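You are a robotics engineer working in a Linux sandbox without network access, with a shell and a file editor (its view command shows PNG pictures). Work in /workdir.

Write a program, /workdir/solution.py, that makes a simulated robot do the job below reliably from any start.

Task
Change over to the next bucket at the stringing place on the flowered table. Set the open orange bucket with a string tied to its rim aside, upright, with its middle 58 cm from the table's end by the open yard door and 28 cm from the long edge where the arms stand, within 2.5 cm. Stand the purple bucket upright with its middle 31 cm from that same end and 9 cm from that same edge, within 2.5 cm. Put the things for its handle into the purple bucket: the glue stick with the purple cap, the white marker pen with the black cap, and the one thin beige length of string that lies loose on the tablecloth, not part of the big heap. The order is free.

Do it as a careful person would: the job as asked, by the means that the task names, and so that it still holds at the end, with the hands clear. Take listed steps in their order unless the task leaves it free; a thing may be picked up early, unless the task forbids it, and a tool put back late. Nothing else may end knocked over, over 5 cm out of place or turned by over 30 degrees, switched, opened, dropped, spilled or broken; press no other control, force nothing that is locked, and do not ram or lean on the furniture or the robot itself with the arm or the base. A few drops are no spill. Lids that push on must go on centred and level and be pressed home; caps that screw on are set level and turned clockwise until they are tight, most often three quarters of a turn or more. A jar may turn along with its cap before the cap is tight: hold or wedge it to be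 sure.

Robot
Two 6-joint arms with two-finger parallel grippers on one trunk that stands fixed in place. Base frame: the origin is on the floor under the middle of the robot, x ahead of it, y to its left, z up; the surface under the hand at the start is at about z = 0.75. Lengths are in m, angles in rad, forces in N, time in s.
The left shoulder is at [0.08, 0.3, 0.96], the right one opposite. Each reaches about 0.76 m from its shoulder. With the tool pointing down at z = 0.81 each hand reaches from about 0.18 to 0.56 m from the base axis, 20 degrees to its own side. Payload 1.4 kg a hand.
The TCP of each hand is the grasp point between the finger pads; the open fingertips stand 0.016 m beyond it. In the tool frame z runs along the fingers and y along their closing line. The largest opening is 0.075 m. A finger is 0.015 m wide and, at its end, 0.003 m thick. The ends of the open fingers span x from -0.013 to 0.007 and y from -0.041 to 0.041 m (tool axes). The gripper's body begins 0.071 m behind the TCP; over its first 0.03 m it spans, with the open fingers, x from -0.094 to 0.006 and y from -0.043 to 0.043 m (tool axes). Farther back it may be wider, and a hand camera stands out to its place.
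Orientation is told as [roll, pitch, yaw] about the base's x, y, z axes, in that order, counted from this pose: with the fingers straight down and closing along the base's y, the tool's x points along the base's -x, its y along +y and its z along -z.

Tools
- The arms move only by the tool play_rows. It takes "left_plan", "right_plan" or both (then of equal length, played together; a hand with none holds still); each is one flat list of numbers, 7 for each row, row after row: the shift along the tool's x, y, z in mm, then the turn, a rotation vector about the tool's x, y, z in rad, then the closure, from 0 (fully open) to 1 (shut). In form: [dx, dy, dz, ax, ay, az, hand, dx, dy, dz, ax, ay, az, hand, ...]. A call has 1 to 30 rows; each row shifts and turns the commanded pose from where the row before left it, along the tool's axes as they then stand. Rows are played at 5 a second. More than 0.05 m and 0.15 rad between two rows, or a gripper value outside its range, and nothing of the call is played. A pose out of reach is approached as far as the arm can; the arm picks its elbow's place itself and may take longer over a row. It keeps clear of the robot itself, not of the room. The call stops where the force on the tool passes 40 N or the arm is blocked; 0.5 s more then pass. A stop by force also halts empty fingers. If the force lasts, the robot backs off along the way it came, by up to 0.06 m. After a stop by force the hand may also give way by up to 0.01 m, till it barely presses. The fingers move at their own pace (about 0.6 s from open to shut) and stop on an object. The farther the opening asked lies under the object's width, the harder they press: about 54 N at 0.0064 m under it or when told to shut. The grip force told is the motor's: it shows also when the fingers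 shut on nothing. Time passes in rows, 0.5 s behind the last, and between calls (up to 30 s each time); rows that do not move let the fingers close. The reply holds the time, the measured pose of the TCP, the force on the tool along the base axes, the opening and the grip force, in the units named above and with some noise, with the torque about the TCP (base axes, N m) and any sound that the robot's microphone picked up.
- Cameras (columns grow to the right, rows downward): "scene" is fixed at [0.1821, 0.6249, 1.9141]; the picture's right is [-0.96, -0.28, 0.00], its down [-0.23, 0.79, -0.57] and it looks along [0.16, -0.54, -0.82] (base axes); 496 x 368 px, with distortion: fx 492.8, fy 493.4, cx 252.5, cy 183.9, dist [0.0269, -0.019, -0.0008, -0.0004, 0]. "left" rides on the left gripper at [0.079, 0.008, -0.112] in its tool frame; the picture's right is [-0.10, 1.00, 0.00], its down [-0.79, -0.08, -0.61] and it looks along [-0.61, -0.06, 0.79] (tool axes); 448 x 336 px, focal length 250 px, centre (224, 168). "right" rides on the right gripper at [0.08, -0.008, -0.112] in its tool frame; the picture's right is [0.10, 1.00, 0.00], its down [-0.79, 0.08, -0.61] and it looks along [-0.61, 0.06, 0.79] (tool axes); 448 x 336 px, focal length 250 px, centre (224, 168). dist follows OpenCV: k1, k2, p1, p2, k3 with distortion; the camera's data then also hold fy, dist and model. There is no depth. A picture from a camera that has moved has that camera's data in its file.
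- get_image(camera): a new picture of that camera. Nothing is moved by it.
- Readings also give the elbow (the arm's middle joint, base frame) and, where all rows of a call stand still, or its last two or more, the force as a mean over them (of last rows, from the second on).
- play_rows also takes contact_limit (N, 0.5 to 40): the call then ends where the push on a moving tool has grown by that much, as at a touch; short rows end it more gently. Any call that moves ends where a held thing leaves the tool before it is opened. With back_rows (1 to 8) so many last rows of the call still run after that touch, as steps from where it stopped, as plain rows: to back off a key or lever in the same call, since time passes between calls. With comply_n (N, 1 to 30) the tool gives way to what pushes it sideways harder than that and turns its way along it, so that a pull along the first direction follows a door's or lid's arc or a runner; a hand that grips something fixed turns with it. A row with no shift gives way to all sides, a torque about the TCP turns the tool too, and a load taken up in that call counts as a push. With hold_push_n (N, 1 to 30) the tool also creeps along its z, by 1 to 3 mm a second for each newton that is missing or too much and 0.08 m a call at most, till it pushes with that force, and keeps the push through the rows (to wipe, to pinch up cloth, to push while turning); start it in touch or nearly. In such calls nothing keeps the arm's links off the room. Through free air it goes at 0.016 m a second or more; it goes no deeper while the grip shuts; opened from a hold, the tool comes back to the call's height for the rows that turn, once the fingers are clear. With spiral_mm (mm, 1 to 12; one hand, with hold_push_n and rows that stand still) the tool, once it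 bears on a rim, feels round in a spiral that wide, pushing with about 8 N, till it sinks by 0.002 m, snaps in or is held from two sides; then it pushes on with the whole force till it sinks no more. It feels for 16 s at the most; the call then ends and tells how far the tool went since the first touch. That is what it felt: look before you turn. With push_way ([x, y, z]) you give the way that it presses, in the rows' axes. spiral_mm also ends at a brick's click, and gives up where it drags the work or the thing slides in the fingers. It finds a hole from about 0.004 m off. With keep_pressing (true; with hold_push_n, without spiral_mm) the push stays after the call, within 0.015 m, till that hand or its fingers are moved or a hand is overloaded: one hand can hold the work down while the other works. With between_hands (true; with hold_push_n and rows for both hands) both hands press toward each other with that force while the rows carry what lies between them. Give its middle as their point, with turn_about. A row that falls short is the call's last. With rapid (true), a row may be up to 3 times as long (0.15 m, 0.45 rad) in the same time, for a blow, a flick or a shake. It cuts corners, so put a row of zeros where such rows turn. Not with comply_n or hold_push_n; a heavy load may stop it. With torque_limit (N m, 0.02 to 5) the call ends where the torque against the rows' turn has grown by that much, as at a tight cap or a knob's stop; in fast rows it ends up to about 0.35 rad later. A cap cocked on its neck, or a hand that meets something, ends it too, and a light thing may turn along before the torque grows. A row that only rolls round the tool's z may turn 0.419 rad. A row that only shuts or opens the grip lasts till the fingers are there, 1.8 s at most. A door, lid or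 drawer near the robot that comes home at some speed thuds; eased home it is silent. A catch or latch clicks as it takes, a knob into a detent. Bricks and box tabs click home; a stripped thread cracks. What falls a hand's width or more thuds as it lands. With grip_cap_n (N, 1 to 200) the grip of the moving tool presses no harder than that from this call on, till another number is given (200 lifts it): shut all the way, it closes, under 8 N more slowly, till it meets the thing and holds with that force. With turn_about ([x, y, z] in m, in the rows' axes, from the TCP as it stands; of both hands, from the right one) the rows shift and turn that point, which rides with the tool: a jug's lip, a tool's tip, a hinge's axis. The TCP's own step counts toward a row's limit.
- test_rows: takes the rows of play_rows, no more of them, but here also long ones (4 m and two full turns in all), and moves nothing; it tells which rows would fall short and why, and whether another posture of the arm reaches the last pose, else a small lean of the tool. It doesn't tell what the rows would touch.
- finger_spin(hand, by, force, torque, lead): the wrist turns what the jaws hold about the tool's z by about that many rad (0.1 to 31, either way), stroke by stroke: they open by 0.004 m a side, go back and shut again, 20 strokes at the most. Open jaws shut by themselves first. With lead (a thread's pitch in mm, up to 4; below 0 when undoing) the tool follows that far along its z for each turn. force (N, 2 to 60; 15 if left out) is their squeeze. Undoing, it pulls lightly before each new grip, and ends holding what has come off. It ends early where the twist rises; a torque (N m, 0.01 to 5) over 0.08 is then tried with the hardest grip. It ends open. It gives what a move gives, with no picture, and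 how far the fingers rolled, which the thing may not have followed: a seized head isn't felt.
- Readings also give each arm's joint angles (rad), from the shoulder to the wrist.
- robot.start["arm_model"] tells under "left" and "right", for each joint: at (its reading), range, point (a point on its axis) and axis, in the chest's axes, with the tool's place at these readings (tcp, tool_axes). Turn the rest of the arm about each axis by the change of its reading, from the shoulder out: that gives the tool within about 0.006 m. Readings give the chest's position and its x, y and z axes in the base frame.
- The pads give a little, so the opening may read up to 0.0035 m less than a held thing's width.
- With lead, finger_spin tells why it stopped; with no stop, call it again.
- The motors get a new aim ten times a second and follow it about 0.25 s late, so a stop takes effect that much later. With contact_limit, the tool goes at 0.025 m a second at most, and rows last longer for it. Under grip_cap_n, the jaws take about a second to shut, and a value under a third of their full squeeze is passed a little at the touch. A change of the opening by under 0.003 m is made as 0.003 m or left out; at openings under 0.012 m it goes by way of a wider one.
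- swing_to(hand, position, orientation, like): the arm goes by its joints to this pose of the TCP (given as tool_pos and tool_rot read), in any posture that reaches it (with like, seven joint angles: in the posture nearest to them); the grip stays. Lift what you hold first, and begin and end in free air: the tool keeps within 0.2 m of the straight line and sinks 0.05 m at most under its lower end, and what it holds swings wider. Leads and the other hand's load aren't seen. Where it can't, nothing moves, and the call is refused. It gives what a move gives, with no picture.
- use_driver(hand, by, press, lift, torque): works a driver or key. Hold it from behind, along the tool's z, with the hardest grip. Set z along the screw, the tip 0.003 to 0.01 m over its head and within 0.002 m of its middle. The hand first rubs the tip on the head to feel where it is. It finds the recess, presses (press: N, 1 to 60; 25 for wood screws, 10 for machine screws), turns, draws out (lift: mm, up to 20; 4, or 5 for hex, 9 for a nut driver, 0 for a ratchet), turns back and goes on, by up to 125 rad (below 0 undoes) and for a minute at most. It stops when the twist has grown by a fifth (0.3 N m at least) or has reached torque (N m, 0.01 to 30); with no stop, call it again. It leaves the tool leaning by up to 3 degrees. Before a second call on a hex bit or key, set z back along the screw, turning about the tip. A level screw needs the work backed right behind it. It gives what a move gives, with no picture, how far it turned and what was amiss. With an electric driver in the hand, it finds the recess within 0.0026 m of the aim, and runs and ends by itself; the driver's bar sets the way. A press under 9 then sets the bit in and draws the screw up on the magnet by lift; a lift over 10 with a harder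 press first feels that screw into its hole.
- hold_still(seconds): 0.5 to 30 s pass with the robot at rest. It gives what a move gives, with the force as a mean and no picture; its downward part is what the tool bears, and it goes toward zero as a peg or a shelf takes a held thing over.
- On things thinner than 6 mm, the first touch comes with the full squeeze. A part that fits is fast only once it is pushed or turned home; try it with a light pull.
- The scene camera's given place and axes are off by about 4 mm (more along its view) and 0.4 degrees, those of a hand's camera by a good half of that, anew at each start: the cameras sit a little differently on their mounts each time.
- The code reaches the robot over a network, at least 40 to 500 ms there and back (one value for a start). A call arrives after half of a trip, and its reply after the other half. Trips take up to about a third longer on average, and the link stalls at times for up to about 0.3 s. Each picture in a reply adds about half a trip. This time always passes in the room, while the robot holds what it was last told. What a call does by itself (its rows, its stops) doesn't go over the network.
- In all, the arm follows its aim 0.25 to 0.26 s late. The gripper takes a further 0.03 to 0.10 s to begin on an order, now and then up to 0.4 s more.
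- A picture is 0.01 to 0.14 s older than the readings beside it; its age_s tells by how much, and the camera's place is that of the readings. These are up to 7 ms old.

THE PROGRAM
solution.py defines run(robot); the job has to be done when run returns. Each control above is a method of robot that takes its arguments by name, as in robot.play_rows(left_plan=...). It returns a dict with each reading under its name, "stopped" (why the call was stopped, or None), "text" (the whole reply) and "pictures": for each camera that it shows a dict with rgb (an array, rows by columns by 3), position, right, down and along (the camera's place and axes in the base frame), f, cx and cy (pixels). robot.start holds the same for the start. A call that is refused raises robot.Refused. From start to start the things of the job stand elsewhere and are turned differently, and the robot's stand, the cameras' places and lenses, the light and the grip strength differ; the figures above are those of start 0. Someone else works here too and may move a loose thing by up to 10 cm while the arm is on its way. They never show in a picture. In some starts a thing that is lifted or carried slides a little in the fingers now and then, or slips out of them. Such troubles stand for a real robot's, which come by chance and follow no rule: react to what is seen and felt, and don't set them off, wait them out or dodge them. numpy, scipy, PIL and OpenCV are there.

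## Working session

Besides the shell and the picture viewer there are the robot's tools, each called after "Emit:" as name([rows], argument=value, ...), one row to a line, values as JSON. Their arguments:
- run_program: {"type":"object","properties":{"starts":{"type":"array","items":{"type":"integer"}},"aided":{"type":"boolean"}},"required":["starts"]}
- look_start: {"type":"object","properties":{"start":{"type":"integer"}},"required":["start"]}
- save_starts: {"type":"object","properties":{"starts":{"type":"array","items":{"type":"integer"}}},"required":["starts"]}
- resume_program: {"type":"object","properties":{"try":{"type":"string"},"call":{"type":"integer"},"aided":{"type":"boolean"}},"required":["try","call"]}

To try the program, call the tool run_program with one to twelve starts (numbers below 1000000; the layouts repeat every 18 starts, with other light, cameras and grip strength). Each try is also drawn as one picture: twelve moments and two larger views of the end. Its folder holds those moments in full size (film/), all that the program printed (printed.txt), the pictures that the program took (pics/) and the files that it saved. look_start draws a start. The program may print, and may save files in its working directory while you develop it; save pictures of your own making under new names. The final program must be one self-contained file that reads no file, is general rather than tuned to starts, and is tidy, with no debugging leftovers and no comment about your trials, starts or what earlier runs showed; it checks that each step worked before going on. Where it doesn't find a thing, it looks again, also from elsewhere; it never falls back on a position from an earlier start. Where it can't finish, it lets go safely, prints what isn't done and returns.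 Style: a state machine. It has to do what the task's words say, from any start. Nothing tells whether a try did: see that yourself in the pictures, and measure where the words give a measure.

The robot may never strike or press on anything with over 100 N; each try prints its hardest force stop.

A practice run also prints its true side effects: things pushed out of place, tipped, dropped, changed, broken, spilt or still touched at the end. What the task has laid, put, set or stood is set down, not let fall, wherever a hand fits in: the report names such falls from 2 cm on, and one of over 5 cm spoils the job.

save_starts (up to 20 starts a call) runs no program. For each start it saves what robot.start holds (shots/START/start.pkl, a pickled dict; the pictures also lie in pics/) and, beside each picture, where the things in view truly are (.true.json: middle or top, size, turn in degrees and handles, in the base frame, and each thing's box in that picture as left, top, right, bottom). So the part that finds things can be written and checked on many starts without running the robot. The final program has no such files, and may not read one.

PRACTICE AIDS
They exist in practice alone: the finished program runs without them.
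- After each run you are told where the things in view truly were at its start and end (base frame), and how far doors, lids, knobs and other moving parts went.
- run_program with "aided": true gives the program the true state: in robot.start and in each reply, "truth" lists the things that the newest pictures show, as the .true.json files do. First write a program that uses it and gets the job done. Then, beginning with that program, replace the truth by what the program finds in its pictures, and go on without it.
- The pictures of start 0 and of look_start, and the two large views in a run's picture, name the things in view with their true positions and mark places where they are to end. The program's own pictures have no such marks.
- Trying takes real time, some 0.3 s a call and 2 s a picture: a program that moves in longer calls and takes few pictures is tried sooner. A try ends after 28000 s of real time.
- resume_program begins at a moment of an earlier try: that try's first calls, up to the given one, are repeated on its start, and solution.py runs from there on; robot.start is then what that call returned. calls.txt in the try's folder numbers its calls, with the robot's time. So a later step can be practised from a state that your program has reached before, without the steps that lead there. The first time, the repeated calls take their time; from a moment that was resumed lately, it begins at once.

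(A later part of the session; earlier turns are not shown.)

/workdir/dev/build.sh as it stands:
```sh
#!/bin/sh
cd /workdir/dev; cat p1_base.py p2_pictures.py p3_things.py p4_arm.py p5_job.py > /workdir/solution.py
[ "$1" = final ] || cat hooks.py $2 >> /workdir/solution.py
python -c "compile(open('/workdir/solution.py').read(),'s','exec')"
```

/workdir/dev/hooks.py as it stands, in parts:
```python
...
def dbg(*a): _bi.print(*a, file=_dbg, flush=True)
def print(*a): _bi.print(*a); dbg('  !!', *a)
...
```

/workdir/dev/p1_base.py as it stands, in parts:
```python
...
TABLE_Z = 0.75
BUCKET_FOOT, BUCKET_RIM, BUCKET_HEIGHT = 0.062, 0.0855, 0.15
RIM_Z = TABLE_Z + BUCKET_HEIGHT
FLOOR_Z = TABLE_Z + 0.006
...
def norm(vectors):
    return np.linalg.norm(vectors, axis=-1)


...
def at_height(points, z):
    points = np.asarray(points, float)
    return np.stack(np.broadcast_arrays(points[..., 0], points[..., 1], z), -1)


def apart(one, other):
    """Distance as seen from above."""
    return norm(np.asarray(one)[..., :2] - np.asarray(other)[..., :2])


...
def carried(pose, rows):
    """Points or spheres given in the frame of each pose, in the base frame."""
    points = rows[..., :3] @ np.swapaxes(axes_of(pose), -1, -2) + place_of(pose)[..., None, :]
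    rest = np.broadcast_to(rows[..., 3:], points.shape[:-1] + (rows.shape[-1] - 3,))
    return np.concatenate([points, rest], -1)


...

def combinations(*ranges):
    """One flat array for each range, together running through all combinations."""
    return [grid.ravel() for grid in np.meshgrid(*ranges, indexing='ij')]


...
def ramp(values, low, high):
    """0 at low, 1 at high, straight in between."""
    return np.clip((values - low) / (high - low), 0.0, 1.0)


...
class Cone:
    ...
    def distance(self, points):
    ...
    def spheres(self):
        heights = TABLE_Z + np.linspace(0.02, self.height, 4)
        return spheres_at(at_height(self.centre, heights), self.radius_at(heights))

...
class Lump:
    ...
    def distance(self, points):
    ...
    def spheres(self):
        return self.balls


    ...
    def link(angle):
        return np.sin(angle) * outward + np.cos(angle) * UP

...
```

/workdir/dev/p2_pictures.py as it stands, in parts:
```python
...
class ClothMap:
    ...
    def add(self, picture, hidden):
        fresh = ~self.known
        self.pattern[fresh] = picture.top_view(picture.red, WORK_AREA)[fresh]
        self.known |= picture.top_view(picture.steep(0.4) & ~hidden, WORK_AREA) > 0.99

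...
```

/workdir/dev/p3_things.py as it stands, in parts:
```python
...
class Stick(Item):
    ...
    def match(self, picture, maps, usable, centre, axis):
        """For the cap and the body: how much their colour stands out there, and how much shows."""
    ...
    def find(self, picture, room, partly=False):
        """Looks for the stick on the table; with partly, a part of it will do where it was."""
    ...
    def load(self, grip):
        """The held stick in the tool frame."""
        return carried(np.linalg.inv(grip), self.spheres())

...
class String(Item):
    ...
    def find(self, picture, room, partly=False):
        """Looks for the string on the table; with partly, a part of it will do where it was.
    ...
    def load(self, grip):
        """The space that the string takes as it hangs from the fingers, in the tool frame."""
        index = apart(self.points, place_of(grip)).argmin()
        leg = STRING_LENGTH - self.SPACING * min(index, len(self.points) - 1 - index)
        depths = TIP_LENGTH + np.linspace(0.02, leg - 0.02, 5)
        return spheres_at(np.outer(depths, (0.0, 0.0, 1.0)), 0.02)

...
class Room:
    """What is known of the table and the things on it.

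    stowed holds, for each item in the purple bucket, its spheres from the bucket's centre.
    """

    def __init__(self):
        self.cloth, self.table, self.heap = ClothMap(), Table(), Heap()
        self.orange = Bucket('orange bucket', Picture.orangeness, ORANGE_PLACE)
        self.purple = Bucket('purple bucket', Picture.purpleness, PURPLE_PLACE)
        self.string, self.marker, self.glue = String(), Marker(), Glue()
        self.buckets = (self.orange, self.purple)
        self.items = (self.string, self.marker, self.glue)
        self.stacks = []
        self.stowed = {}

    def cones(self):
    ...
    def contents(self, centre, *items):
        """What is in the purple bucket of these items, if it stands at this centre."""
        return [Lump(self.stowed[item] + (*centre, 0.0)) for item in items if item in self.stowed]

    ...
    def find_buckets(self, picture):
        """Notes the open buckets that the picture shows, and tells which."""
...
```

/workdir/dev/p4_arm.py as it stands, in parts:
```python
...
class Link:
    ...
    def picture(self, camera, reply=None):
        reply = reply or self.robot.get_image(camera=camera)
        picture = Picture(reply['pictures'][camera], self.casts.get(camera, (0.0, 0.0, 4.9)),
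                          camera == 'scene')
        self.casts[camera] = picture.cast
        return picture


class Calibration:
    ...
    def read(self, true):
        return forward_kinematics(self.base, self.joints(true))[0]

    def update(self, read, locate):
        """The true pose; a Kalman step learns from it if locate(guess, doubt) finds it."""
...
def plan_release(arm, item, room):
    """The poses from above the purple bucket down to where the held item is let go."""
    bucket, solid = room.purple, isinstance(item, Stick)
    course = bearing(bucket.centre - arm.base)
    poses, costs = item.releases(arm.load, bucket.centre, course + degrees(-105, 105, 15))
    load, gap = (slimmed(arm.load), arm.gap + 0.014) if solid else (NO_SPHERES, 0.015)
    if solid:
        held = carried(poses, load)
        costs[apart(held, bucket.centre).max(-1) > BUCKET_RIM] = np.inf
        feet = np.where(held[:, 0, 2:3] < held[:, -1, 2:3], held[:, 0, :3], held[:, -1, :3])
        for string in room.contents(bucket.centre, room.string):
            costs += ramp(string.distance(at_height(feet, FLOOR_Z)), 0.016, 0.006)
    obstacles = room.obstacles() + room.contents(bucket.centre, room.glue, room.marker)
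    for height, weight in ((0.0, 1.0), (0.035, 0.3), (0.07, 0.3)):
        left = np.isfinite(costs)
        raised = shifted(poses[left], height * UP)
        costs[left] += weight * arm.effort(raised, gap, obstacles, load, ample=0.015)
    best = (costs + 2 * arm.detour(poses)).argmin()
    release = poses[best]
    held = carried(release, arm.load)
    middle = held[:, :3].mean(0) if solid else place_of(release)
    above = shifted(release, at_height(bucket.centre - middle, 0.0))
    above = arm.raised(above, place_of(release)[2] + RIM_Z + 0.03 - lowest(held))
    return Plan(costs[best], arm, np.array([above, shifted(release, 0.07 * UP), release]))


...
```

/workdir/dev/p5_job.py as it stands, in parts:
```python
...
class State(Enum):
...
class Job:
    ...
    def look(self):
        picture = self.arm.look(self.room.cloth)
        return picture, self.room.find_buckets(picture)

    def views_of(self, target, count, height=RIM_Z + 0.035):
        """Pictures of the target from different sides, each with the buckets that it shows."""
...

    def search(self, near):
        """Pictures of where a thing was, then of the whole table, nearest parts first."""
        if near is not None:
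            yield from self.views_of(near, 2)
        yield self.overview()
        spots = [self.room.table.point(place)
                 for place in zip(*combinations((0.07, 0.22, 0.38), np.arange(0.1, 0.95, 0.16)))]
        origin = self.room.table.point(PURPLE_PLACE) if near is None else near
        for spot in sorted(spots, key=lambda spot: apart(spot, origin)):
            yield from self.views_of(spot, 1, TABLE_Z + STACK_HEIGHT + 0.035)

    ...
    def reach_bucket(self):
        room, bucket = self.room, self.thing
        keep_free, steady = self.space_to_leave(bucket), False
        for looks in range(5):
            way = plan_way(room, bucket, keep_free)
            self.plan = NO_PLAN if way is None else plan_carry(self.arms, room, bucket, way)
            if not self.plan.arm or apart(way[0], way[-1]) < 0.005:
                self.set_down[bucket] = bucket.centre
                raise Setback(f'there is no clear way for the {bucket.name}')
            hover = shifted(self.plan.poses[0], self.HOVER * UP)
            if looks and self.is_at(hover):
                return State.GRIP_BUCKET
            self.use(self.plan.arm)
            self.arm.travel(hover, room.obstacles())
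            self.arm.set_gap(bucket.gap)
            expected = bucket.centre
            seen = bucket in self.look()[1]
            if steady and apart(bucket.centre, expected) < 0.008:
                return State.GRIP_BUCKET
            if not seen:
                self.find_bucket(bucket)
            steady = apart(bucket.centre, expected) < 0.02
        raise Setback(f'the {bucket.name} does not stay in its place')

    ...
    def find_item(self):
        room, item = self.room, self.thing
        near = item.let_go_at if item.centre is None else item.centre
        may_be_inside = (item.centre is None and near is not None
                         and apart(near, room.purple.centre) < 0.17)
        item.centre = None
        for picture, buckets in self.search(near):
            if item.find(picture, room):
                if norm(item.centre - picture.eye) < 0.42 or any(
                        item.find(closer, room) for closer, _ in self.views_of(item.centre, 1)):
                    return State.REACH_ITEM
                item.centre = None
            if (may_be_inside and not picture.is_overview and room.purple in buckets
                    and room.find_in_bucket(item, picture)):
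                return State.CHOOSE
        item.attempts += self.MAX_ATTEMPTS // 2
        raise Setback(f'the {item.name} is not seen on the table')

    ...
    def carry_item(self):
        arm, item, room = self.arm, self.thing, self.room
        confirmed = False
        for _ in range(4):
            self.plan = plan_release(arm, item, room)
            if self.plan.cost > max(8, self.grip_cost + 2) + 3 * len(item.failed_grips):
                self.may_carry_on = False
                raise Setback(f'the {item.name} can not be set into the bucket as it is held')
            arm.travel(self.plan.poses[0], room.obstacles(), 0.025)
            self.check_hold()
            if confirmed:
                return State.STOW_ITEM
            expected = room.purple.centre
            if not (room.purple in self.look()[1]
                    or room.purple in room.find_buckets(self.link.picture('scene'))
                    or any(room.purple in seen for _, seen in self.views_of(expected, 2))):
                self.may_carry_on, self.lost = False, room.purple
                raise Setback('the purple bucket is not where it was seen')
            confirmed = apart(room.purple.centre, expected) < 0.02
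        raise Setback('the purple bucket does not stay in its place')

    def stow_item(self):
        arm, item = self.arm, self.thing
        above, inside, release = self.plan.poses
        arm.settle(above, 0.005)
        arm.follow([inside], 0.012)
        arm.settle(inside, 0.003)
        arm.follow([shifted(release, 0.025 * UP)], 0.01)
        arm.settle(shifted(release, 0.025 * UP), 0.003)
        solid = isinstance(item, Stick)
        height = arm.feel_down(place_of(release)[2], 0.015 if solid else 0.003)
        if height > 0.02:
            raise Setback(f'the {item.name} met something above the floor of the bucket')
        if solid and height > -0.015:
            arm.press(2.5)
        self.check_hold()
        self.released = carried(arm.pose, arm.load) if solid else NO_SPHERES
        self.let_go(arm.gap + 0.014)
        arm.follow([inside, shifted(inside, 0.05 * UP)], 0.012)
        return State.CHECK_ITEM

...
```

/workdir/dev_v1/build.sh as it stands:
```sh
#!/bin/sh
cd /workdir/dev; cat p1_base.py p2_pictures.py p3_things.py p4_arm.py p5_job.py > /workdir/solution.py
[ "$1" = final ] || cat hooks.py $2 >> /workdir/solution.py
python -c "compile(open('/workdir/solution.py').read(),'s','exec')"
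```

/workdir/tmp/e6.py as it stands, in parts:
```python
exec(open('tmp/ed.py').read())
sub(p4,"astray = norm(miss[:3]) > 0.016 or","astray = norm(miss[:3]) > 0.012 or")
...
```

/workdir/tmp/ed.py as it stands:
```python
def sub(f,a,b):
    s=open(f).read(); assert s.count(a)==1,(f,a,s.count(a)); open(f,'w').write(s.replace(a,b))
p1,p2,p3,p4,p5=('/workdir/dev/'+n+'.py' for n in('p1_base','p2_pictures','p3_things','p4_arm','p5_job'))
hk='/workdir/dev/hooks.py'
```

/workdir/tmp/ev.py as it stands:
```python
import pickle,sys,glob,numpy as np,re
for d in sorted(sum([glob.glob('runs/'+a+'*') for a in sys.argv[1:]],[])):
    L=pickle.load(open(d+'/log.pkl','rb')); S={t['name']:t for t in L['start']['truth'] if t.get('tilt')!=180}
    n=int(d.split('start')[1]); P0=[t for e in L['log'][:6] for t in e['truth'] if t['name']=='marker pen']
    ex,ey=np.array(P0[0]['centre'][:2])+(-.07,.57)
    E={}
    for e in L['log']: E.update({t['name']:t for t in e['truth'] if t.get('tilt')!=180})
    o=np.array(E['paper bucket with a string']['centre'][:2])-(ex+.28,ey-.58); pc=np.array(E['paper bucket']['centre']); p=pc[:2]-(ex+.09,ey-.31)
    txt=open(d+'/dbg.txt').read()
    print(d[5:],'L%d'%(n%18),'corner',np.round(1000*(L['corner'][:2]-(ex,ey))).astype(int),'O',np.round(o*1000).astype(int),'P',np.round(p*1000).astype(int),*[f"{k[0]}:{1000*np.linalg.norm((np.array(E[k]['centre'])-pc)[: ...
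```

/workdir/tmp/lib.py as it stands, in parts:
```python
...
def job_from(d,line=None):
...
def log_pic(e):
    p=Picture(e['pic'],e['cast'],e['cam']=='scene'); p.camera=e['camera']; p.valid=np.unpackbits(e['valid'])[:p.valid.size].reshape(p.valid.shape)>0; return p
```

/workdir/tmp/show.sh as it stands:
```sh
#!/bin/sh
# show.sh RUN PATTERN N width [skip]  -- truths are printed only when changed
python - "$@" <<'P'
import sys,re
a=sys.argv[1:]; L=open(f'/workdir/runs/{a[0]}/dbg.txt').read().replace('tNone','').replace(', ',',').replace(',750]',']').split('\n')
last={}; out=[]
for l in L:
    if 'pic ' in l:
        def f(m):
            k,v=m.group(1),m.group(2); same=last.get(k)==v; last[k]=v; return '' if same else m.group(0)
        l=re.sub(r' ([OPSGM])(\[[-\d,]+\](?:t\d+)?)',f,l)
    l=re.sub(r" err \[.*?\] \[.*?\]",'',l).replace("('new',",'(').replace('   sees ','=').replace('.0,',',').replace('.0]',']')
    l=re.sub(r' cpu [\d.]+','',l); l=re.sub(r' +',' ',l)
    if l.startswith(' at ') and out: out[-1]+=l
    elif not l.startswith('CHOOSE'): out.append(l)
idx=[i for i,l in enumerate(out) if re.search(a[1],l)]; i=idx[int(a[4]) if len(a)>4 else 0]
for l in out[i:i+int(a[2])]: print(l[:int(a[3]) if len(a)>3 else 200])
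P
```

```bash
cd /workdir && python - <<'E'
exec(open('tmp/ed.py').read())
sub(p1,'''def combinations(*ranges):''','''def lower_end(spheres):
    """Of a row of spheres, the middle of the first or the last, whichever is lower."""
    first, last = spheres[..., 0, :3], spheres[..., -1, :3]
    return np.where(first[..., 2:] < last[..., 2:], first, last)


def combinations(*ranges):''')
sub(p4,'''    if solid:
        held = carried(poses, load)
        costs[apart(held, bucket.centre).max(-1) > BUCKET_RIM] = np.inf
        feet = np.where(held[:, 0, 2:3] < held[:, -1, 2:3], held[:, 0, :3], held[:, -1, :3])
        for string in room.contents(bucket.centre, room.string):
            costs += ramp(string.distance(at_height(feet, FLOOR_Z)), 0.016, 0.006)
''','''    held = carried(poses, arm.load)
    feet = at_height(lower_end(held), FLOOR_Z)
    for snag in room.snags:
        costs += 3 * ramp(apart(feet, bucket.centre + snag), 0.04, 0.015)
    if solid:
        costs[apart(held, bucket.centre).max(-1) > BUCKET_RIM] = np.inf
        for string in room.contents(bucket.centre, room.string):
            costs += ramp(string.distance(feet), 0.016, 0.006)
''')
sub(p4,'''    release = poses[best]
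    held = carried(release, arm.load)
''','''    release, held = poses[best], held[best]
''')
sub(p3,'''    stowed holds, for each item in the purple bucket, its spheres from the bucket's centre.
''','''    stowed holds the spheres of each item in the purple bucket, and snags the places in it where
    an item met something on its way down; both count from the bucket's centre.
''')
sub(p3,"        self.stowed = {}\n","        self.stowed, self.snags = {}, []\n")
sub(p5,'''        if height > 0.02:
''','''        if height > 0.02:
            room.snags.append(lower_end(carried(arm.pose, arm.load)) - room.purple.centre)
''')
sub(p5,'''        arm, item = self.arm, self.thing
        above, inside, release''','''        arm, item, room = self.arm, self.thing, self.room
        above, inside, release''')
E
python - <<'E'
import pickle,glob,numpy as np
for d in sorted(glob.glob('/workdir/runs/01[2479]*')+glob.glob('/workdir/runs/02[12]*')):
    L=pickle.load(open(d+'/log.pkl','rb')); last={}; out=[]; txt=open(d+'/dbg.txt').read()
    import re
    gripped={}; g=set()
    for l in txt.split('\n'):
        m=re.match(r'GRIP_\w+ (\w+)',l)
        if m: g.add(m.group(1))
        m=re.search(r'pic (\d+) ',l)
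        if m: gripped[int(m.group(1))]=set(g)
    N={'paper bucket with a string':'orange','paper bucket':'purple','glue stick':'glue','marker pen':'marker','stray string':'loose'}
    for i,e in enumerate(L['log']):
        for t in e['truth'] or []:
            if t.get('tilt')==180: k='stack%d'%round(t['centre'][2]*1000)+str(round(t['centre'][1]*3))
            elif t['name'] in N: k=N[t['name']]
            elif t['name'] in('tumbler',): k=t['name']
            else: continue
            c=np.array(t['centre'])
            if k in last and k not in gripped[i] and np.linalg.norm(c-last[k])>0.008: out.append(f"{k}@{i}{e['tag'][:7]}:{1000*np.linalg.norm(c-last[k]):.0f}")
            last[k]=c
    if out: print(d[-11:],*out[:5])
E
```

```text
/012_start1 stack8401@7SURVEY:271 stack8401@10REACH_B:271
014_start21 stack8401@7SURVEY:271 stack8321@7SURVEY:270 stack8241@7SURVEY:270 stack8401@12FIND_IT:271 stack8321@12FIND_IT:270
014_start28 stack8401@4SURVEY:271 stack8401@5REACH_B:271 stack8401@6REACH_B:271 stack8401@7REACH_B:271 stack8401@8REACH_B:271
017_start21 stack8401@7SURVEY:271 stack8321@7SURVEY:270 stack8241@7SURVEY:270 stack8401@12FIND_IT:271 stack8321@12FIND_IT:270
017_start28 stack8401@4SURVEY:271 stack8401@9FIND_IT:271
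019_start37 stack8401@4SURVEY:271 stack8401@9FIND_IT:271
019_start39 stack8401@7SURVEY:271 stack8401@10REACH_B:271
021_start46 stack8401@4SURVEY:271 stack8401@12CHECK_I:271
021_start49 stack8401@7SURVEY:271 stack8401@9REACH_B:271
```

```bash
cd /workdir && python - <<'E'
import pickle,glob,numpy as np,re
N={'paper bucket with a string':'orange','paper bucket':'purple','glue stick':'glue','marker pen':'marker','stray string':'loose'}
n=0
for d in sorted(glob.glob('/workdir/runs/0*')):
    try: L=pickle.load(open(d+'/log.pkl','rb')); txt=open(d+'/dbg.txt').read()
    except Exception: continue
    if not L['start'].get('truth'): continue
    n+=1
    last={N[t['name']]:(np.array(t['centre']),-1) for t in L['start']['truth'] if t['name'] in N and t.get('tilt')!=180}; out=[]
    grips=[]; pic=-1
    for l in txt.split('\n'):
        m=re.search(r'pic (\d+) ',l)
        if m: pic=int(m.group(1))
        m=re.match(r'(GRIP_|CARRY_|STOW_|SET_|RECOVER)\w* (\w+)',l)
        if m: grips.append((pic,m.group(2),m.group(1)))
    for i,e in enumerate(L['log']):
        for t in e['truth'] or []:
            if t.get('tilt')==180 or t['name'] not in N: continue
            k=N[t['name']]; c=np.array(t['centre'])
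            if k in last:
                c0,i0=last[k]; touched=any(i0<=p<i and (w==k or (w=='purple' and k in('glue','marker','loose')) or s=='STOW_') for p,w,s in grips)
                if not touched and np.linalg.norm(c-c0)>0.012: out.append(f"{k}@{i0}-{i}{e['tag'][:7]}:{1000*np.linalg.norm(c-c0):.0f}")
            last[k]=(c,i)
    if out: print(d[14:],*out[:5])
print(n)
E
sh tmp/show.sh 021_start48 "REACH_ITEM marker" 14 170
```

```text
005_start7 orange@3-4:15 orange@5-6:219 purple@5-6:40 orange@6-7:24 purple@11-12:20
008_start7 purple@8-9FIND_IT:77 loose@21-22CARRY_I:78 marker@30-31CARRY_I:18 marker@31-32CARRY_I:13 marker@33-34CARRY_I:13
009_start1 glue@22-23CARRY_I:29
009_start7 orange@11-12SURVEY:68
010_start1 purple@18-19REACH_I:33 loose@18-19REACH_I:75 purple@19-20FIND_IT:30 purple@22-23FIND_IT:71 purple@36-36FIND_IT:344
011_start7 purple@17-18SURVEY:106
014_start26 purple@8-9FIND_IT:95 loose@12-13CARRY_I:97
014_start34 orange@17-18RECOVER:66
014_start35 purple@22-23REACH_B:35 glue@22-23REACH_B:36 marker@22-23REACH_B:35 loose@22-23REACH_B:35 purple@23-24REACH_B:19
017_start34 purple@8-9FIND_IT:65 loose@12-13CARRY_I:67
018_start21 glue@57-58CARRY_I:103 glue@58-59CARRY_I:97
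022_start56 purple@8-9FIND_IT:48 loose@12-13CARRY_I:45
66
REACH_ITEM marker pen t 182.7
 pic 14 right at [369,-223,867] [-0.2,-14.6,0.4] ([0,0,-1],0.1)
=| O[601,-311] P[339,34] S[332,208] M[319,-223,759] G-
 plan 3.08 right ([369,-223,766],[0,-15,0])
 !! REACH_ITEM: the marker pen is not where it was seen
RECOVER marker pen t 193.5
 pic 15 scene
=po| O[603,-312] P[341,32] S[332,208] M[319,-223,759] G-
FIND_ITEM marker pen t 201.4
 pic 16 right at [320,-253,961] [-74.5,-14.2,1.1] ([0,-1,0],0.2)
=| O[603,-312] P[341,32] S[332,208] M[317,-223,759] G-
REACH_ITEM marker pen t 206.8
 pic 17 right at [352,-223,866] [-0.1,-24.4,0.2] ([0,0,-1],0.0)
=| O[603,-312] P[341,32] S[332,208] M[319,-223,759] G-
```

```bash
cd /workdir && grep -v "play \|^   at\|feel\|gap" runs/022_start56/dbg.txt | sed 's/, /,/g; s/   sees /=/' | sed -n 8,50p | cut -c1-150
```

```text
    O[422,-34,750] P[592,7,750] S[383,260,750] M[378,-172,759] G[362,-242,798] cpu 15.1
CHOOSE  t 46.7
REACH_BUCKET orange bucket t 46.7
  pic 5 right O[415,-40,826]t0 P[590,0,825]t0 G[355,-250,798]t0 M[370,-180,759]t0 S[387,271,751]tNone
=op|    O[423,-34,750] P[594,7,750] S[383,260,750] M[378,-172,759] G[362,-242,798] cpu 7.5
   plan 0.1 right ([352,-75,887],[-53.7,-0.0,11.0]) ([504,-195,887],[-77.8,-0.0,11.0])
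GRIP_BUCKET orange bucket t 66.5
CARRY_BUCKET orange bucket t 81.2
SET_BUCKET_DOWN orange bucket t 86.9
  pic 6 right O[579,-189,826]t0 P[590,0,825]t0 G[355,-250,798]t0 M[370,-180,759]t0 S[387,271,751]tNone
=o|    O[583,-182,750] P[594,7,750] S[383,260,750] M[378,-172,759] G[362,-242,798] cpu 1.8
CHOOSE orange bucket t 97.3
REACH_BUCKET purple bucket t 97.3
  pic 7 right O[579,-189,826]t0 P[590,0,825]t0 G[355,-250,798]t0 M[370,-180,759]t0 S[387,271,751]tNone
=p|    O[583,-182,750] P[598,8,750] S[383,260,750] M[378,-172,759] G[362,-242,798] cpu 3.0
   plan 1.22 right ([516,-4,887],[-75.2,-0.0,11.0]) ([323,46,887],[-56.2,-0.0,11.0])
GRIP_BUCKET purple bucket t 102.4
CARRY_BUCKET purple bucket t 114.9
SET_BUCKET_DOWN purple bucket t 120.3
  pic 8 right O[579,-189,826]t0 P[388,75,825]t0 G[355,-250,798]t0 M[370,-180,759]t0 S[387,271,751]tNone
=p|    O[583,-182,750] P[398,82,750] S[383,260,750] M[378,-172,759] G[362,-242,798] cpu 1.6
CHOOSE purple bucket t 129.7
FIND_ITEM loose string t 129.7
  pic 9 left O[579,-189,826]t0 P[416,36,825]t0 G[355,-250,798]t0 M[370,-180,759]t0 S[387,271,751]tNone
=|    O[583,-182,750] P[398,82,750] S[387,258,750] M[378,-172,759] G[362,-242,798] cpu 2.4
REACH_ITEM loose string t 139.6
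  pic 10 left O[579,-189,826]t0 P[416,36,825]t0 G[355,-250,798]t0 M[370,-180,759]t0 S[387,271,751]tNone
=|    O[583,-182,750] P[398,82,750] S[387,258,750] M[378,-172,759] G[362,-242,798] cpu 2.9
   plan 1.66 left ([348,287,766],[-52.8,-0.0,0.0])
GRIP_ITEM loose string t 157.1
   press 5.1 -> 10.9 friction 2.3 [347,285,764]
  pic 11 left O[579,-189,826]t0 P[416,36,825]t0 G[355,-250,798]t0 M[370,-180,759]t0 S[343,275,844]tNone
CARRY_ITEM loose string t 175.4
  pic 12 left O[579,-189,826]t0 P[416,36,825]t0 G[355,-250,798]t0 M[370,-180,759]t0 S[393,73,1030]tNone
=op|  pic 13 left O[579,-189,826]t0 P[416,36,825]t0 G[355,-250,798]t0 M[370,-180,759]t0 S[418,35,1029]tNone
=op|   plan 0.28 left ([425,42,1094],[-107.4,-1.9,27.0]) ([442,89,796],[-110.2,-10.0,0.0])
STOW_ITEM loose string t 192.2
CHECK_ITEM loose string t 209.7
  pic 14 left O[579,-189,826]t0 P[416,36,825]t0 G[355,-250,798]t0 M[370,-180,759]t0 S[420,68,761]tNone
=p|CHOOSE loose string t 214.0
REACH_BUCKET purple bucket t 214.0
  pic 15 left O[579,-189,826]t0 P[416,36,825]t0 G[355,-250,798]t0 M[370,-180,759]t0 S[420,68,761]tNone
=p|    O[582,-181,750] P[425,44,750] S- M[378,-172,759] G[362,-242,798] cpu 2.3
```

```bash
cd /workdir && python - <<'E'
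exec(open('tmp/ed.py').read())
sub(p5,'''    def search(self, near):''','''    def glance(self):
        """The buckets that the scene camera sees past the arms."""
        return self.room.find_buckets(self.link.picture('scene'))

    def confirm(self, bucket):
        """Whether the bucket shows to the scene camera, or else in a look at where it was."""
        return bucket in self.glance() or any(
            bucket in buckets for _, buckets in self.views_of(at_height(bucket.centre, RIM_Z), 2))

    def search(self, near):''')
sub(p5,'''            if not (room.purple in self.look()[1]
                    or room.purple in room.find_buckets(self.link.picture('scene'))
                    or any(room.purple in seen for _, seen in self.views_of(expected, 2))):
''','''            if not (room.purple in self.look()[1] or self.confirm(room.purple)):
''')
sub(p5,"self.views_of(at_height(bucket.centre, RIM_Z), 2))","self.views_of(bucket.centre, 2))")
sub(p5,'''                        item.find(closer, room) for closer, _ in self.views_of(item.centre, 1)):
                    return State.REACH_ITEM
''','''                        item.find(closer, room) for closer, _ in self.views_of(item.centre, 1)):
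                    for bucket in room.buckets:
                        if bucket not in buckets and apart(bucket.centre, item.centre) < 0.27:
                            self.confirm(bucket)
                    return State.REACH_ITEM
''')
sub(p5,'''            expected = bucket.centre
            seen = bucket in self.look()[1]
            if steady''','''            expected = bucket.centre
            if not looks:
                self.glance()
            seen = bucket in self.look()[1]
            if steady''')
E
sh dev/build.sh dev; sed -n '/def reach_bucket/,/def is_at/p;/def find_item/,/def hindrance/p' dev/p5_job.py
```

```text
    def reach_bucket(self):
        room, bucket = self.room, self.thing
        keep_free, steady = self.space_to_leave(bucket), False
        for looks in range(5):
            way = plan_way(room, bucket, keep_free)
            self.plan = NO_PLAN if way is None else plan_carry(self.arms, room, bucket, way)
            if not self.plan.arm or apart(way[0], way[-1]) < 0.005:
                self.set_down[bucket] = bucket.centre
                raise Setback(f'there is no clear way for the {bucket.name}')
            hover = shifted(self.plan.poses[0], self.HOVER * UP)
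            if looks and self.is_at(hover):
                return State.GRIP_BUCKET
            self.use(self.plan.arm)
            self.arm.travel(hover, room.obstacles())
            self.arm.set_gap(bucket.gap)
            expected = bucket.centre
            if not looks:
                self.glance()
            seen = bucket in self.look()[1]
            if steady and apart(bucket.centre, expected) < 0.008:
                return State.GRIP_BUCKET
            if not seen:
                self.find_bucket(bucket)
            steady = apart(bucket.centre, expected) < 0.02
        raise Setback(f'the {bucket.name} does not stay in its place')

    def is_at(self, pose):
    def find_item(self):
        room, item = self.room, self.thing
        near = item.let_go_at if item.centre is None else item.centre
        may_be_inside = (item.centre is None and near is not None
                         and apart(near, room.purple.centre) < 0.17)
        item.centre = None
        for picture, buckets in self.search(near):
            if item.find(picture, room):
                if norm(item.centre - picture.eye) < 0.42 or any(
                        item.find(closer, room) for closer, _ in self.views_of(item.centre, 1)):
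                    for bucket in room.buckets:
                        if bucket not in buckets and apart(bucket.centre, item.centre) < 0.27:
                            self.confirm(bucket)
                    return State.REACH_ITEM
                item.centre = None
            if (may_be_inside and not picture.is_overview and room.purple in buckets
                    and room.find_in_bucket(item, picture)):
                return State.CHOOSE
        item.attempts += self.MAX_ATTEMPTS // 2
        raise Setback(f'the {item.name} is not seen on the table')

    def hindrance(self, item):
```

Emit:
run_program(starts=[26,56,59,73,74,75,76,77,78,79], aided=true)

```text
start 26: the program ran to its end; ended at 424 s after 219 calls; force stops 0; side effects: none; picture: runs/023_start26/film.png
truly, at the start (base frame, m): paper bucket with a string middle [0.346, -0.103, 0.826], turned 177.0 degrees; work table top [0.55, -0.29, 0.75], turned -90.0 degrees; paper bucket middle [0.54, -0.05, 0.825], turned -90.0 degrees; glue stick middle [0.273, -0.318, 0.798], turned 103.0 degrees; marker pen middle [0.32, -0.23, 0.759], turned 0.0 degrees; stray string middle [0.337, 0.221, 0.751]; bundle string middle [0.409, -0.366, 0.779]; bundle string middle [0.411, -0.368, 0.779]; bundle string middle [0.414, -0.366, 0.777]; bundle string middle [0.401, -0.373, 0.78]; bundle string middle [0.41, -0.367, 0.777]; bundle string middle [0.409, -0.371, 0.779]; bundle string middle [0.405, -0.374, 0.781]; string offcut middle [0.411, -0.307, 0.757]; bundle string middle [0.404, -0.372, 0.779]; bundle string middle [0.398, -0.376, 0.78]
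truly, at the end (base frame, m): paper bucket with a string middle [0.524, -0.24, 0.826], turned 151.0 degrees; paper bucket middle [0.342, 0.029, 0.825], turned -68.0 degrees; glue stick middle [0.335, -0.004, 0.808], turned 90.0 degrees; marker pen middle [0.345, 0.027, 0.78], turned 32.0 degrees; stray string middle [0.316, 0.007, 0.759]; string offcut middle [0.312, -0.503, 0.782]; long loose string middle [0.402, -0.514, 0.803]; string offcut middle [0.326, -0.413, 0.766]; string heap middle [0.404, -0.512, 0.773]; bundle string middle [0.395, -0.385, 0.78]; bundle string middle [0.391, -0.382, 0.778]; bundle string middle [0.397, -0.385, 0.779]; bundle string middle [0.397, -0.383, 0.78]; bundle string middle [0.393, -0.377, 0.779]; bundle string middle [0.398, -0.376, 0.78]; bundle string middle [0.401, -0.377, 0.779]
The job is done.

start 56: the program ran to its end; ended at 393 s after 198 calls; force stops 0; side effects: none; picture: runs/023_start56/film.png
truly, at the start (base frame, m): paper bucket with a string middle [0.415, -0.04, 0.826], turned -66.0 degrees; work table top [0.6, -0.24, 0.75], turned -90.0 degrees; paper bucket middle [0.59, 0.0, 0.825], turned -90.0 degrees; glue stick middle [0.355, -0.25, 0.798], turned -126.0 degrees; marker pen middle [0.37, -0.18, 0.759], turned 0.0 degrees; stray string middle [0.387, 0.271, 0.751]; bundle string middle [0.443, -0.327, 0.779]; bundle string middle [0.448, -0.326, 0.78]; bundle string middle [0.451, -0.323, 0.78]; bundle string middle [0.441, -0.332, 0.778]; bundle string middle [0.445, -0.335, 0.78]; bundle string middle [0.447, -0.333, 0.78]; bundle string middle [0.451, -0.327, 0.779]; bundle string middle [0.455, -0.324, 0.781]; bundle string middle [0.449, -0.326, 0.777]; bundle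 string middle [0.447, -0.335, 0.779]
truly, at the end (base frame, m): paper bucket with a string middle [0.578, -0.19, 0.826], turned -91.0 degrees; paper bucket middle [0.387, 0.074, 0.825], turned -71.0 degrees; glue stick middle [0.355, 0.088, 0.807], turned -77.0 degrees; marker pen middle [0.399, 0.046, 0.816], turned 100.0 degrees; stray string middle [0.379, 0.096, 0.759]; string offcut middle [0.362, -0.453, 0.782]; long loose string middle [0.452, -0.464, 0.803]; string offcut middle [0.376, -0.363, 0.766]; string heap middle [0.454, -0.462, 0.773]; bundle string middle [0.445, -0.335, 0.78]; bundle string middle [0.441, -0.332, 0.778]; bundle string middle [0.447, -0.335, 0.779]; bundle string middle [0.447, -0.333, 0.78]; bundle string middle [0.443, -0.327, 0.779]; bundle string middle [0.448, -0.326, 0.78]; bundle string middle [0.451, -0.327, 0.779]
The job is done.

start 59: the program ran to its end; ended at 461 s after 256 calls; force stops 0; side effects: none; picture: runs/023_start59/film.png
truly, at the start (base frame, m): paper bucket with a string middle [0.365, -0.04, 0.826], turned -66.0 degrees; work table top [0.55, -0.24, 0.75], turned -90.0 degrees; paper bucket middle [0.54, 0.0, 0.825], turned -90.0 degrees; glue stick middle [0.33, -0.251, 0.798], turned -29.0 degrees; marker pen middle [0.32, -0.18, 0.759], turned 0.0 degrees; stray string middle [0.337, 0.271, 0.751]; bundle string middle [0.405, -0.324, 0.781]; bundle string middle [0.401, -0.323, 0.78]; bundle string middle [0.398, -0.326, 0.78]; bundle string middle [0.409, -0.316, 0.779]; bundle string middle [0.411, -0.318, 0.779]; bundle string middle [0.409, -0.321, 0.779]; bundle string middle [0.401, -0.327, 0.779]; bundle string middle [0.404, -0.322, 0.779]; bundle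 string middle [0.393, -0.327, 0.779]; bundle string middle [0.397, -0.333, 0.78]
truly, at the end (base frame, m): paper bucket with a string middle [0.531, -0.186, 0.826], turned -92.0 degrees; paper bucket middle [0.338, 0.082, 0.825], turned -72.0 degrees; glue stick middle [0.306, 0.091, 0.807], turned -21.0 degrees; marker pen middle [0.336, 0.085, 0.793], turned 47.0 degrees; stray string middle [0.305, 0.045, 0.768]; string offcut middle [0.312, -0.453, 0.782]; long loose string middle [0.402, -0.464, 0.803]; string offcut middle [0.326, -0.363, 0.766]; string heap middle [0.404, -0.462, 0.773]; bundle string middle [0.395, -0.335, 0.78]; bundle string middle [0.391, -0.332, 0.778]; bundle string middle [0.397, -0.335, 0.779]; bundle string middle [0.397, -0.333, 0.78]; bundle string middle [0.393, -0.327, 0.779]; bundle string middle [0.398, -0.326, 0.78]; bundle string middle [0.401, -0.327, 0.779]
The job is done.

start 73: the program ran to its end; ended at 395 s after 223 calls; force stops 0; side effects: none; picture: runs/023_start73/film.png
truly, at the start (base frame, m): paper bucket with a string middle [0.295, 0.01, 0.826], turned 177.0 degrees; work table top [0.5, -0.19, 0.75], turned -90.0 degrees; paper bucket middle [0.49, 0.05, 0.825], turned -90.0 degrees; glue stick middle [0.263, -0.231, 0.798], turned 174.0 degrees; marker pen middle [0.27, -0.13, 0.759], turned 0.0 degrees; stray string middle [0.287, 0.321, 0.751]; string offcut middle [0.401, -0.31, 0.791]; bundle string middle [0.355, -0.274, 0.781]; bundle string middle [0.359, -0.271, 0.779]; bundle string middle [0.361, -0.268, 0.779]; bundle string middle [0.351, -0.277, 0.779]; bundle string middle [0.351, -0.273, 0.78]; bundle string middle [0.359, -0.266, 0.779]; bundle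 string middle [0.347, -0.283, 0.78]; bundle string middle [0.364, -0.266, 0.777]; bundle string middle [0.353, -0.277, 0.778]
truly, at the end (base frame, m): paper bucket with a string middle [0.478, -0.14, 0.826], turned 147.0 degrees; paper bucket middle [0.292, 0.133, 0.825], turned -71.0 degrees; glue stick middle [0.29, 0.1, 0.807], turned -18.0 degrees; marker pen middle [0.294, 0.133, 0.78], turned 46.0 degrees; stray string middle [0.273, 0.147, 0.761]; string offcut middle [0.262, -0.403, 0.782]; long loose string middle [0.352, -0.414, 0.803]; string heap middle [0.354, -0.412, 0.773]; string offcut middle [0.276, -0.313, 0.766]; tumbler middle [0.29, -0.73, 0.796], turned -90.0 degrees; bundle string middle [0.345, -0.285, 0.78]; bundle string middle [0.347, -0.285, 0.779]; bundle string middle [0.341, -0.282, 0.778]; string offcut middle [0.401, -0.31, 0.791]; bundle string middle [0.347, -0.283, 0.78]; bundle string middle [0.343, -0.277, 0.779]
The job is done.

start 74: the program ran to its end; ended at 390 s after 198 calls; force stops 0; side effects: none; picture: runs/023_start74/film.png
truly, at the start (base frame, m): paper bucket with a string middle [0.415, -0.04, 0.826], turned -66.0 degrees; work table top [0.6, -0.24, 0.75], turned -90.0 degrees; paper bucket middle [0.59, 0.0, 0.825], turned -90.0 degrees; glue stick middle [0.355, -0.25, 0.798], turned -126.0 degrees; marker pen middle [0.37, -0.18, 0.759], turned 0.0 degrees; stray string middle [0.387, 0.271, 0.751]; bundle string middle [0.443, -0.327, 0.779]; bundle string middle [0.448, -0.326, 0.78]; bundle string middle [0.441, -0.332, 0.778]; bundle string middle [0.451, -0.323, 0.78]; bundle string middle [0.445, -0.335, 0.78]; bundle string middle [0.447, -0.333, 0.78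]; bundle string middle [0.451, -0.327, 0.779]; bundle string middle [0.455, -0.324, 0.781]; bundle string middle [0.447, -0.335, 0.779]; bundle string middle [0.449, -0.326, 0.777]
truly, at the end (base frame, m): paper bucket with a string middle [0.577, -0.186, 0.826], turned -90.0 degrees; paper bucket middle [0.386, 0.075, 0.825], turned -69.0 degrees; glue stick middle [0.352, 0.09, 0.807], turned -77.0 degrees; marker pen middle [0.388, 0.073, 0.78], turned 62.0 degrees; stray string middle [0.347, 0.084, 0.759]; string offcut middle [0.362, -0.453, 0.782]; long loose string middle [0.452, -0.464, 0.803]; string offcut middle [0.376, -0.363, 0.766]; string heap middle [0.454, -0.462, 0.773]; bundle string middle [0.445, -0.335, 0.78]; bundle string middle [0.441, -0.332, 0.778]; bundle string middle [0.447, -0.335, 0.779]; bundle string middle [0.447, -0.333, 0.78]; bundle string middle [0.443, -0.327, 0.779]; bundle string middle [0.448, -0.326, 0.78]; bundle string middle [0.451, -0.327, 0.779]
The job is done.

start 75: the program ran to its end; ended at 542 s after 274 calls; force stops 0; side effects: none; picture: runs/023_start75/film.png
truly, at the start (base frame, m): paper bucket with a string middle [0.315, 0.01, 0.826], turned -66.0 degrees; work table top [0.5, -0.19, 0.75], turned -90.0 degrees; paper bucket middle [0.49, 0.05, 0.825], turned -90.0 degrees; glue stick middle [0.282, -0.235, 0.798], turned 49.0 degrees; marker pen middle [0.27, -0.13, 0.759], turned 0.0 degrees; stray string middle [0.287, 0.321, 0.751]; string offcut middle [0.401, -0.31, 0.791]; bundle string middle [0.355, -0.274, 0.781]; bundle string middle [0.359, -0.271, 0.779]; bundle string middle [0.361, -0.268, 0.779]; bundle string middle [0.351, -0.277, 0.779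]; bundle string middle [0.359, -0.266, 0.779]; bundle string middle [0.364, -0.266, 0.777]; bundle string middle [0.351, -0.273, 0.78]; bundle string middle [0.347, -0.283, 0.78]; bundle string middle [0.353, -0.277, 0.778]
truly, at the end (base frame, m): paper bucket with a string middle [0.477, -0.144, 0.826], turned -109.0 degrees; paper bucket middle [0.293, 0.134, 0.825], turned -63.0 degrees; glue stick middle [0.276, 0.105, 0.807], turned -174.0 degrees; marker pen middle [0.294, 0.134, 0.78], turned 0.0 degrees; stray string middle [0.306, 0.163, 0.759]; string offcut middle [0.262, -0.403, 0.782]; long loose string middle [0.352, -0.414, 0.803]; string heap middle [0.354, -0.412, 0.773]; tumbler middle [0.29, -0.73, 0.796], turned -90.0 degrees; bundle string middle [0.345, -0.285, 0.78]; string offcut middle [0.401, -0.31, 0.791]; bundle string middle [0.347, -0.285, 0.779]; bundle string middle [0.347, -0.283, 0.78]; bundle string middle [0.341, -0.282, 0.778]; bundle string middle [0.343, -0.277, 0.779]; bundle string middle [0.348, -0.276, 0.78]
The job is done.

start 76: the program ran to its end; ended at 363 s after 201 calls; force stops 0; side effects: none; picture: runs/023_start76/film.png
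truly, at the start (base frame, m): paper bucket with a string middle [0.415, 0.01, 0.826], turned -66.0 degrees; work table top [0.6, -0.19, 0.75], turned -90.0 degrees; paper bucket middle [0.59, 0.05, 0.825], turned -90.0 degrees; glue stick middle [0.379, -0.171, 0.798], turned -123.0 degrees; marker pen middle [0.37, -0.13, 0.759], turned 0.0 degrees; stray string middle [0.387, 0.321, 0.751]; bundle string middle [0.445, -0.285, 0.78]; bundle string middle [0.441, -0.282, 0.778]; bundle string middle [0.447, -0.283, 0.78]; bundle string middle [0.443, -0.277, 0.779]; bundle string middle [0.447, -0.285, 0.779]; bundle string middle [0.448, -0.276, 0.78]; bundle string middle [0.451, -0.277, 0.779]; bundle string middle [0.451, -0.273, 0.78]; bundle string middle [0.449, -0.276, 0.777]; string offcut middle [0.376, -0.313, 0.766]
truly, at the end (base frame, m): paper bucket with a string middle [0.58, -0.138, 0.826], turned -91.0 degrees; paper bucket middle [0.387, 0.125, 0.825], turned -91.0 degrees; glue stick middle [0.357, 0.11, 0.807], turned -25.0 degrees; marker pen middle [0.39, 0.124, 0.78], turned 95.0 degrees; stray string middle [0.399, 0.106, 0.76]; string offcut middle [0.362, -0.403, 0.782]; long loose string middle [0.452, -0.414, 0.803]; string heap middle [0.454, -0.412, 0.773]; string offcut middle [0.376, -0.313, 0.766]; tumbler middle [0.39, -0.73, 0.796], turned -90.0 degrees; bundle string middle [0.445, -0.285, 0.78]; bundle string middle [0.441, -0.282, 0.778]; bundle string middle [0.447, -0.285, 0.779]; bundle string middle [0.447, -0.283, 0.78]; bundle string middle [0.443, -0.277, 0.779]; bundle string middle [0.448, -0.276, 0.78]
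The job is done.

start 77: the program ran to its end; ended at 408 s after 250 calls; force stops 0; side effects: none; picture: runs/023_start77/film.png
truly, at the start (base frame, m): paper bucket with a string middle [0.365, -0.04, 0.826], turned -66.0 degrees; work table top [0.55, -0.24, 0.75], turned -90.0 degrees; paper bucket middle [0.54, 0.0, 0.825], turned -90.0 degrees; glue stick middle [0.33, -0.251, 0.798], turned -29.0 degrees; marker pen middle [0.32, -0.18, 0.759], turned 0.0 degrees; stray string middle [0.337, 0.271, 0.751]; bundle string middle [0.405, -0.324, 0.781]; bundle string middle [0.401, -0.323, 0.78]; bundle string middle [0.398, -0.326, 0.78]; bundle string middle [0.409, -0.316, 0.779]; bundle string middle [0.411, -0.318, 0.779]; bundle string middle [0.409, -0.321, 0.779]; bundle string middle [0.401, -0.327, 0.779]; bundle string middle [0.404, -0.322, 0.779]; bundle string middle [0.393, -0.327, 0.779]; bundle string middle [0.397, -0.333, 0.78]
truly, at the end (base frame, m): paper bucket with a string middle [0.532, -0.192, 0.826], turned -95.0 degrees; paper bucket middle [0.346, 0.08, 0.825], turned -71.0 degrees; glue stick middle [0.34, 0.064, 0.772], turned 137.0 degrees; marker pen middle [0.381, 0.089, 0.803], turned -66.0 degrees; stray string middle [0.351, 0.104, 0.759]; string offcut middle [0.312, -0.453, 0.782]; long loose string middle [0.402, -0.464, 0.803]; string offcut middle [0.326, -0.363, 0.766]; string heap middle [0.404, -0.462, 0.773]; bundle string middle [0.395, -0.335, 0.78]; bundle string middle [0.391, -0.332, 0.778]; bundle string middle [0.397, -0.335, 0.779]; bundle string middle [0.397, -0.333, 0.78]; bundle string middle [0.393, -0.327, 0.779]; bundle string middle [0.398, -0.326, 0.78];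 bundle string middle [0.401, -0.327, 0.779]
The job is done.

start 78: the program ran to its end; ended at 449 s after 248 calls; force stops 0; side effects: none; picture: runs/023_start78/film.png
truly, at the start (base frame, m): paper bucket with a string middle [0.387, -0.05, 0.826], turned 102.0 degrees; work table top [0.6, -0.24, 0.75], turned -90.0 degrees; paper bucket middle [0.59, 0.0, 0.825], turned -90.0 degrees; glue stick middle [0.362, -0.227, 0.798], turned 110.0 degrees; marker pen middle [0.37, -0.18, 0.759], turned 0.0 degrees; stray string middle [0.387, 0.271, 0.751]; bundle string middle [0.443, -0.327, 0.779]; bundle string middle [0.448, -0.326, 0.78]; bundle string middle [0.441, -0.332, 0.778]; bundle string middle [0.451, -0.323, 0.78]; bundle string middle [0.445, -0.335, 0.78]; bundle string middle [0.447, -0.333, 0.78]; bundle string middle [0.451, -0.327, 0.779]; bundle string middle [0.455, -0.324, 0.781]; bundle string middle [0.447, -0.335, 0.779]; bundle string middle [0.449, -0.326, 0.777]
truly, at the end (base frame, m): paper bucket with a string middle [0.569, -0.187, 0.826], turned 87.0 degrees; paper bucket middle [0.381, 0.087, 0.825], turned -65.0 degrees; glue stick middle [0.341, 0.095, 0.807], turned 175.0 degrees; marker pen middle [0.38, 0.053, 0.817], turned 68.0 degrees; stray string middle [0.373, 0.074, 0.759]; string offcut middle [0.362, -0.453, 0.782]; long loose string middle [0.452, -0.464, 0.803]; string offcut middle [0.376, -0.363, 0.766]; string heap middle [0.454, -0.462, 0.773]; bundle string middle [0.445, -0.335, 0.78]; bundle string middle [0.441, -0.332, 0.778]; bundle string middle [0.447, -0.335, 0.779]; bundle string middle [0.447, -0.333, 0.78]; bundle string middle [0.443, -0.327, 0.779];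 bundle string middle [0.448, -0.326, 0.78]; bundle string middle [0.451, -0.327, 0.779]
The job is done.

start 79: the program ran to its end; ended at 375 s after 215 calls; force stops 0; side effects: none; picture: runs/023_start79/film.png
truly, at the start (base frame, m): paper bucket with a string middle [0.365, -0.09, 0.826], turned -66.0 degrees; work table top [0.55, -0.29, 0.75], turned -90.0 degrees; paper bucket middle [0.54, -0.05, 0.825], turned -90.0 degrees; glue stick middle [0.307, -0.308, 0.798], turned -134.0 degrees; marker pen middle [0.32, -0.23, 0.759], turned 0.0 degrees; stray string middle [0.337, 0.221, 0.751]; bundle string middle [0.409, -0.366, 0.779]; bundle string middle [0.411, -0.368, 0.779]; bundle string middle [0.414, -0.366, 0.777]; bundle string middle [0.41, -0.367, 0.777]; bundle string middle [0.401, -0.373, 0.78]; bundle string middle [0.409, -0.371, 0.779]; bundle string middle [0.405, -0.374, 0.781]; string offcut middle [0.411, -0.307, 0.757]; bundle string middle [0.404, -0.372, 0.779]; bundle string middle [0.405, -0.371, 0.777]
truly, at the end (base frame, m): paper bucket with a string middle [0.529, -0.238, 0.826], turned -89.0 degrees; work table top [0.55, -0.29, 0.75], turned -90.0 degrees; paper bucket middle [0.338, 0.028, 0.825], turned -67.0 degrees; glue stick middle [0.318, -0.006, 0.807], turned 6.0 degrees; marker pen middle [0.339, 0.025, 0.781], turned -9.0 degrees; stray string middle [0.303, 0.041, 0.759]; string offcut middle [0.312, -0.503, 0.782]; long loose string middle [0.402, -0.514, 0.803]; string offcut middle [0.326, -0.413, 0.766]; string heap middle [0.404, -0.512, 0.773]; bundle string middle [0.395, -0.385, 0.78]; bundle string middle [0.391, -0.382, 0.778]; bundle string middle [0.397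, -0.385, 0.779]; bundle string middle [0.397, -0.383, 0.78]; bundle string middle [0.393, -0.377, 0.779]; bundle string middle [0.398, -0.376, 0.78]
The job is done.
```

```bash
cd /workdir && python tmp/ev.py 023 && cat > tmp/t_sc.py <<'E'
exec(open('/workdir/tmp/lib.py').read())
for d in sorted(glob.glob('runs/'+sys.argv[1]+'*')):
    j,r,L=job_from(d); T={}; rows=[]
    for i,e in enumerate(L['log']):
        T.update({t['name']:np.array(t['centre']) for t in e['truth'] if t.get('tilt')!=180})
        if len(T)<2: continue
        r.orange.centre=at_height(T['paper bucket with a string'],TABLE_Z); r.purple.centre=at_height(T['paper bucket'],TABLE_Z); r.orange.missing=r.purple.missing=False
        true={b:b.centre for b in r.buckets}; seen=r.find_buckets(log_pic(e))
        rows.append((i,e['cam'],e['tag'],{b.name[0]:(b.centre-true[b])[:2]*1000 for b in seen}))
    off=np.median([v for x in rows if x[1]!='scene' for v in x[3].values()],0)
    print(d[5:],np.round(off),'hand max',round(max(norm(v-off) for x in rows if x[1]!='scene' for v in x[3].values())),*[f"{x[0]}{x[2][0]}:"+','.join(f'{k}{norm(v-off):.0f}' for k,v in sorted(x[3].items())) for x in rows if x[1]=='scene'])
E
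python tmp/t_sc.py 023
```

```text
023_start26 L8 corner [-3  2] O [-6  0] P [ 2 -1] s:34/759 m:4/780 g:34/808 moves 3 rel ['0.72', '1.32']
023_start56 L2 corner [7 4] O [-2  0] P [-3 -6] s:23/759 m:30/816 g:35/807 moves 2 rel ['0.37', '0.99']
023_start59 L5 corner [-1  4] O [1 4] P [-2  2] s:50/768 m:4/793 g:33/807 moves 4 rel ['0.8', '0.7']
023_start73 L1 corner [7 1] O [-2  0] P [2 3] s:24/761 m:2/780 g:33/807 moves 3 rel ['1.3', '0.98']
023_start74 L2 corner [-10   6] O [-3  4] P [-4 -5] s:40/759 m:3/780 g:37/807 moves 2 rel ['0.45', '0.76']
023_start75 L3 corner [ 4 -3] O [-3 -4] P [3 4] s:32/759 m:1/780 g:34/807 moves 4 rel ['0.89', '0.58']
023_start76 L4 corner [-7 -2] O [0 2] P [-3 -5] s:22/760 m:3/780 g:34/807 moves 2 rel ['0.44', '1.91']
023_start77 L5 corner [ 9 -5] O [ 2 -2] P [6 0] s:25/759 m:36/803 g:17/772 moves 4 rel ['0.83', '0.96']
023_start78 L6 corner [-5 -3] O [-11   3] P [-9  7] s:15/759 m:34/817 g:41/807 moves 3 rel ['0.37', '2.1']
023_start79 L7 corner [-5  4] O [-1  2] P [-2 -2] s:37/759 m:3/781 g:39/807 moves 3 rel ['0.88', '0.78']Traceback (most recent call last):
  File "/workdir/tmp/t_sc.py", line 5, in <module>
    T.update({t['name']:np.array(t['centre']) for t in e['truth'] if t.get('tilt')!=180})
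                                 ~^^^^^^^^^^
KeyError: 'centre'
```

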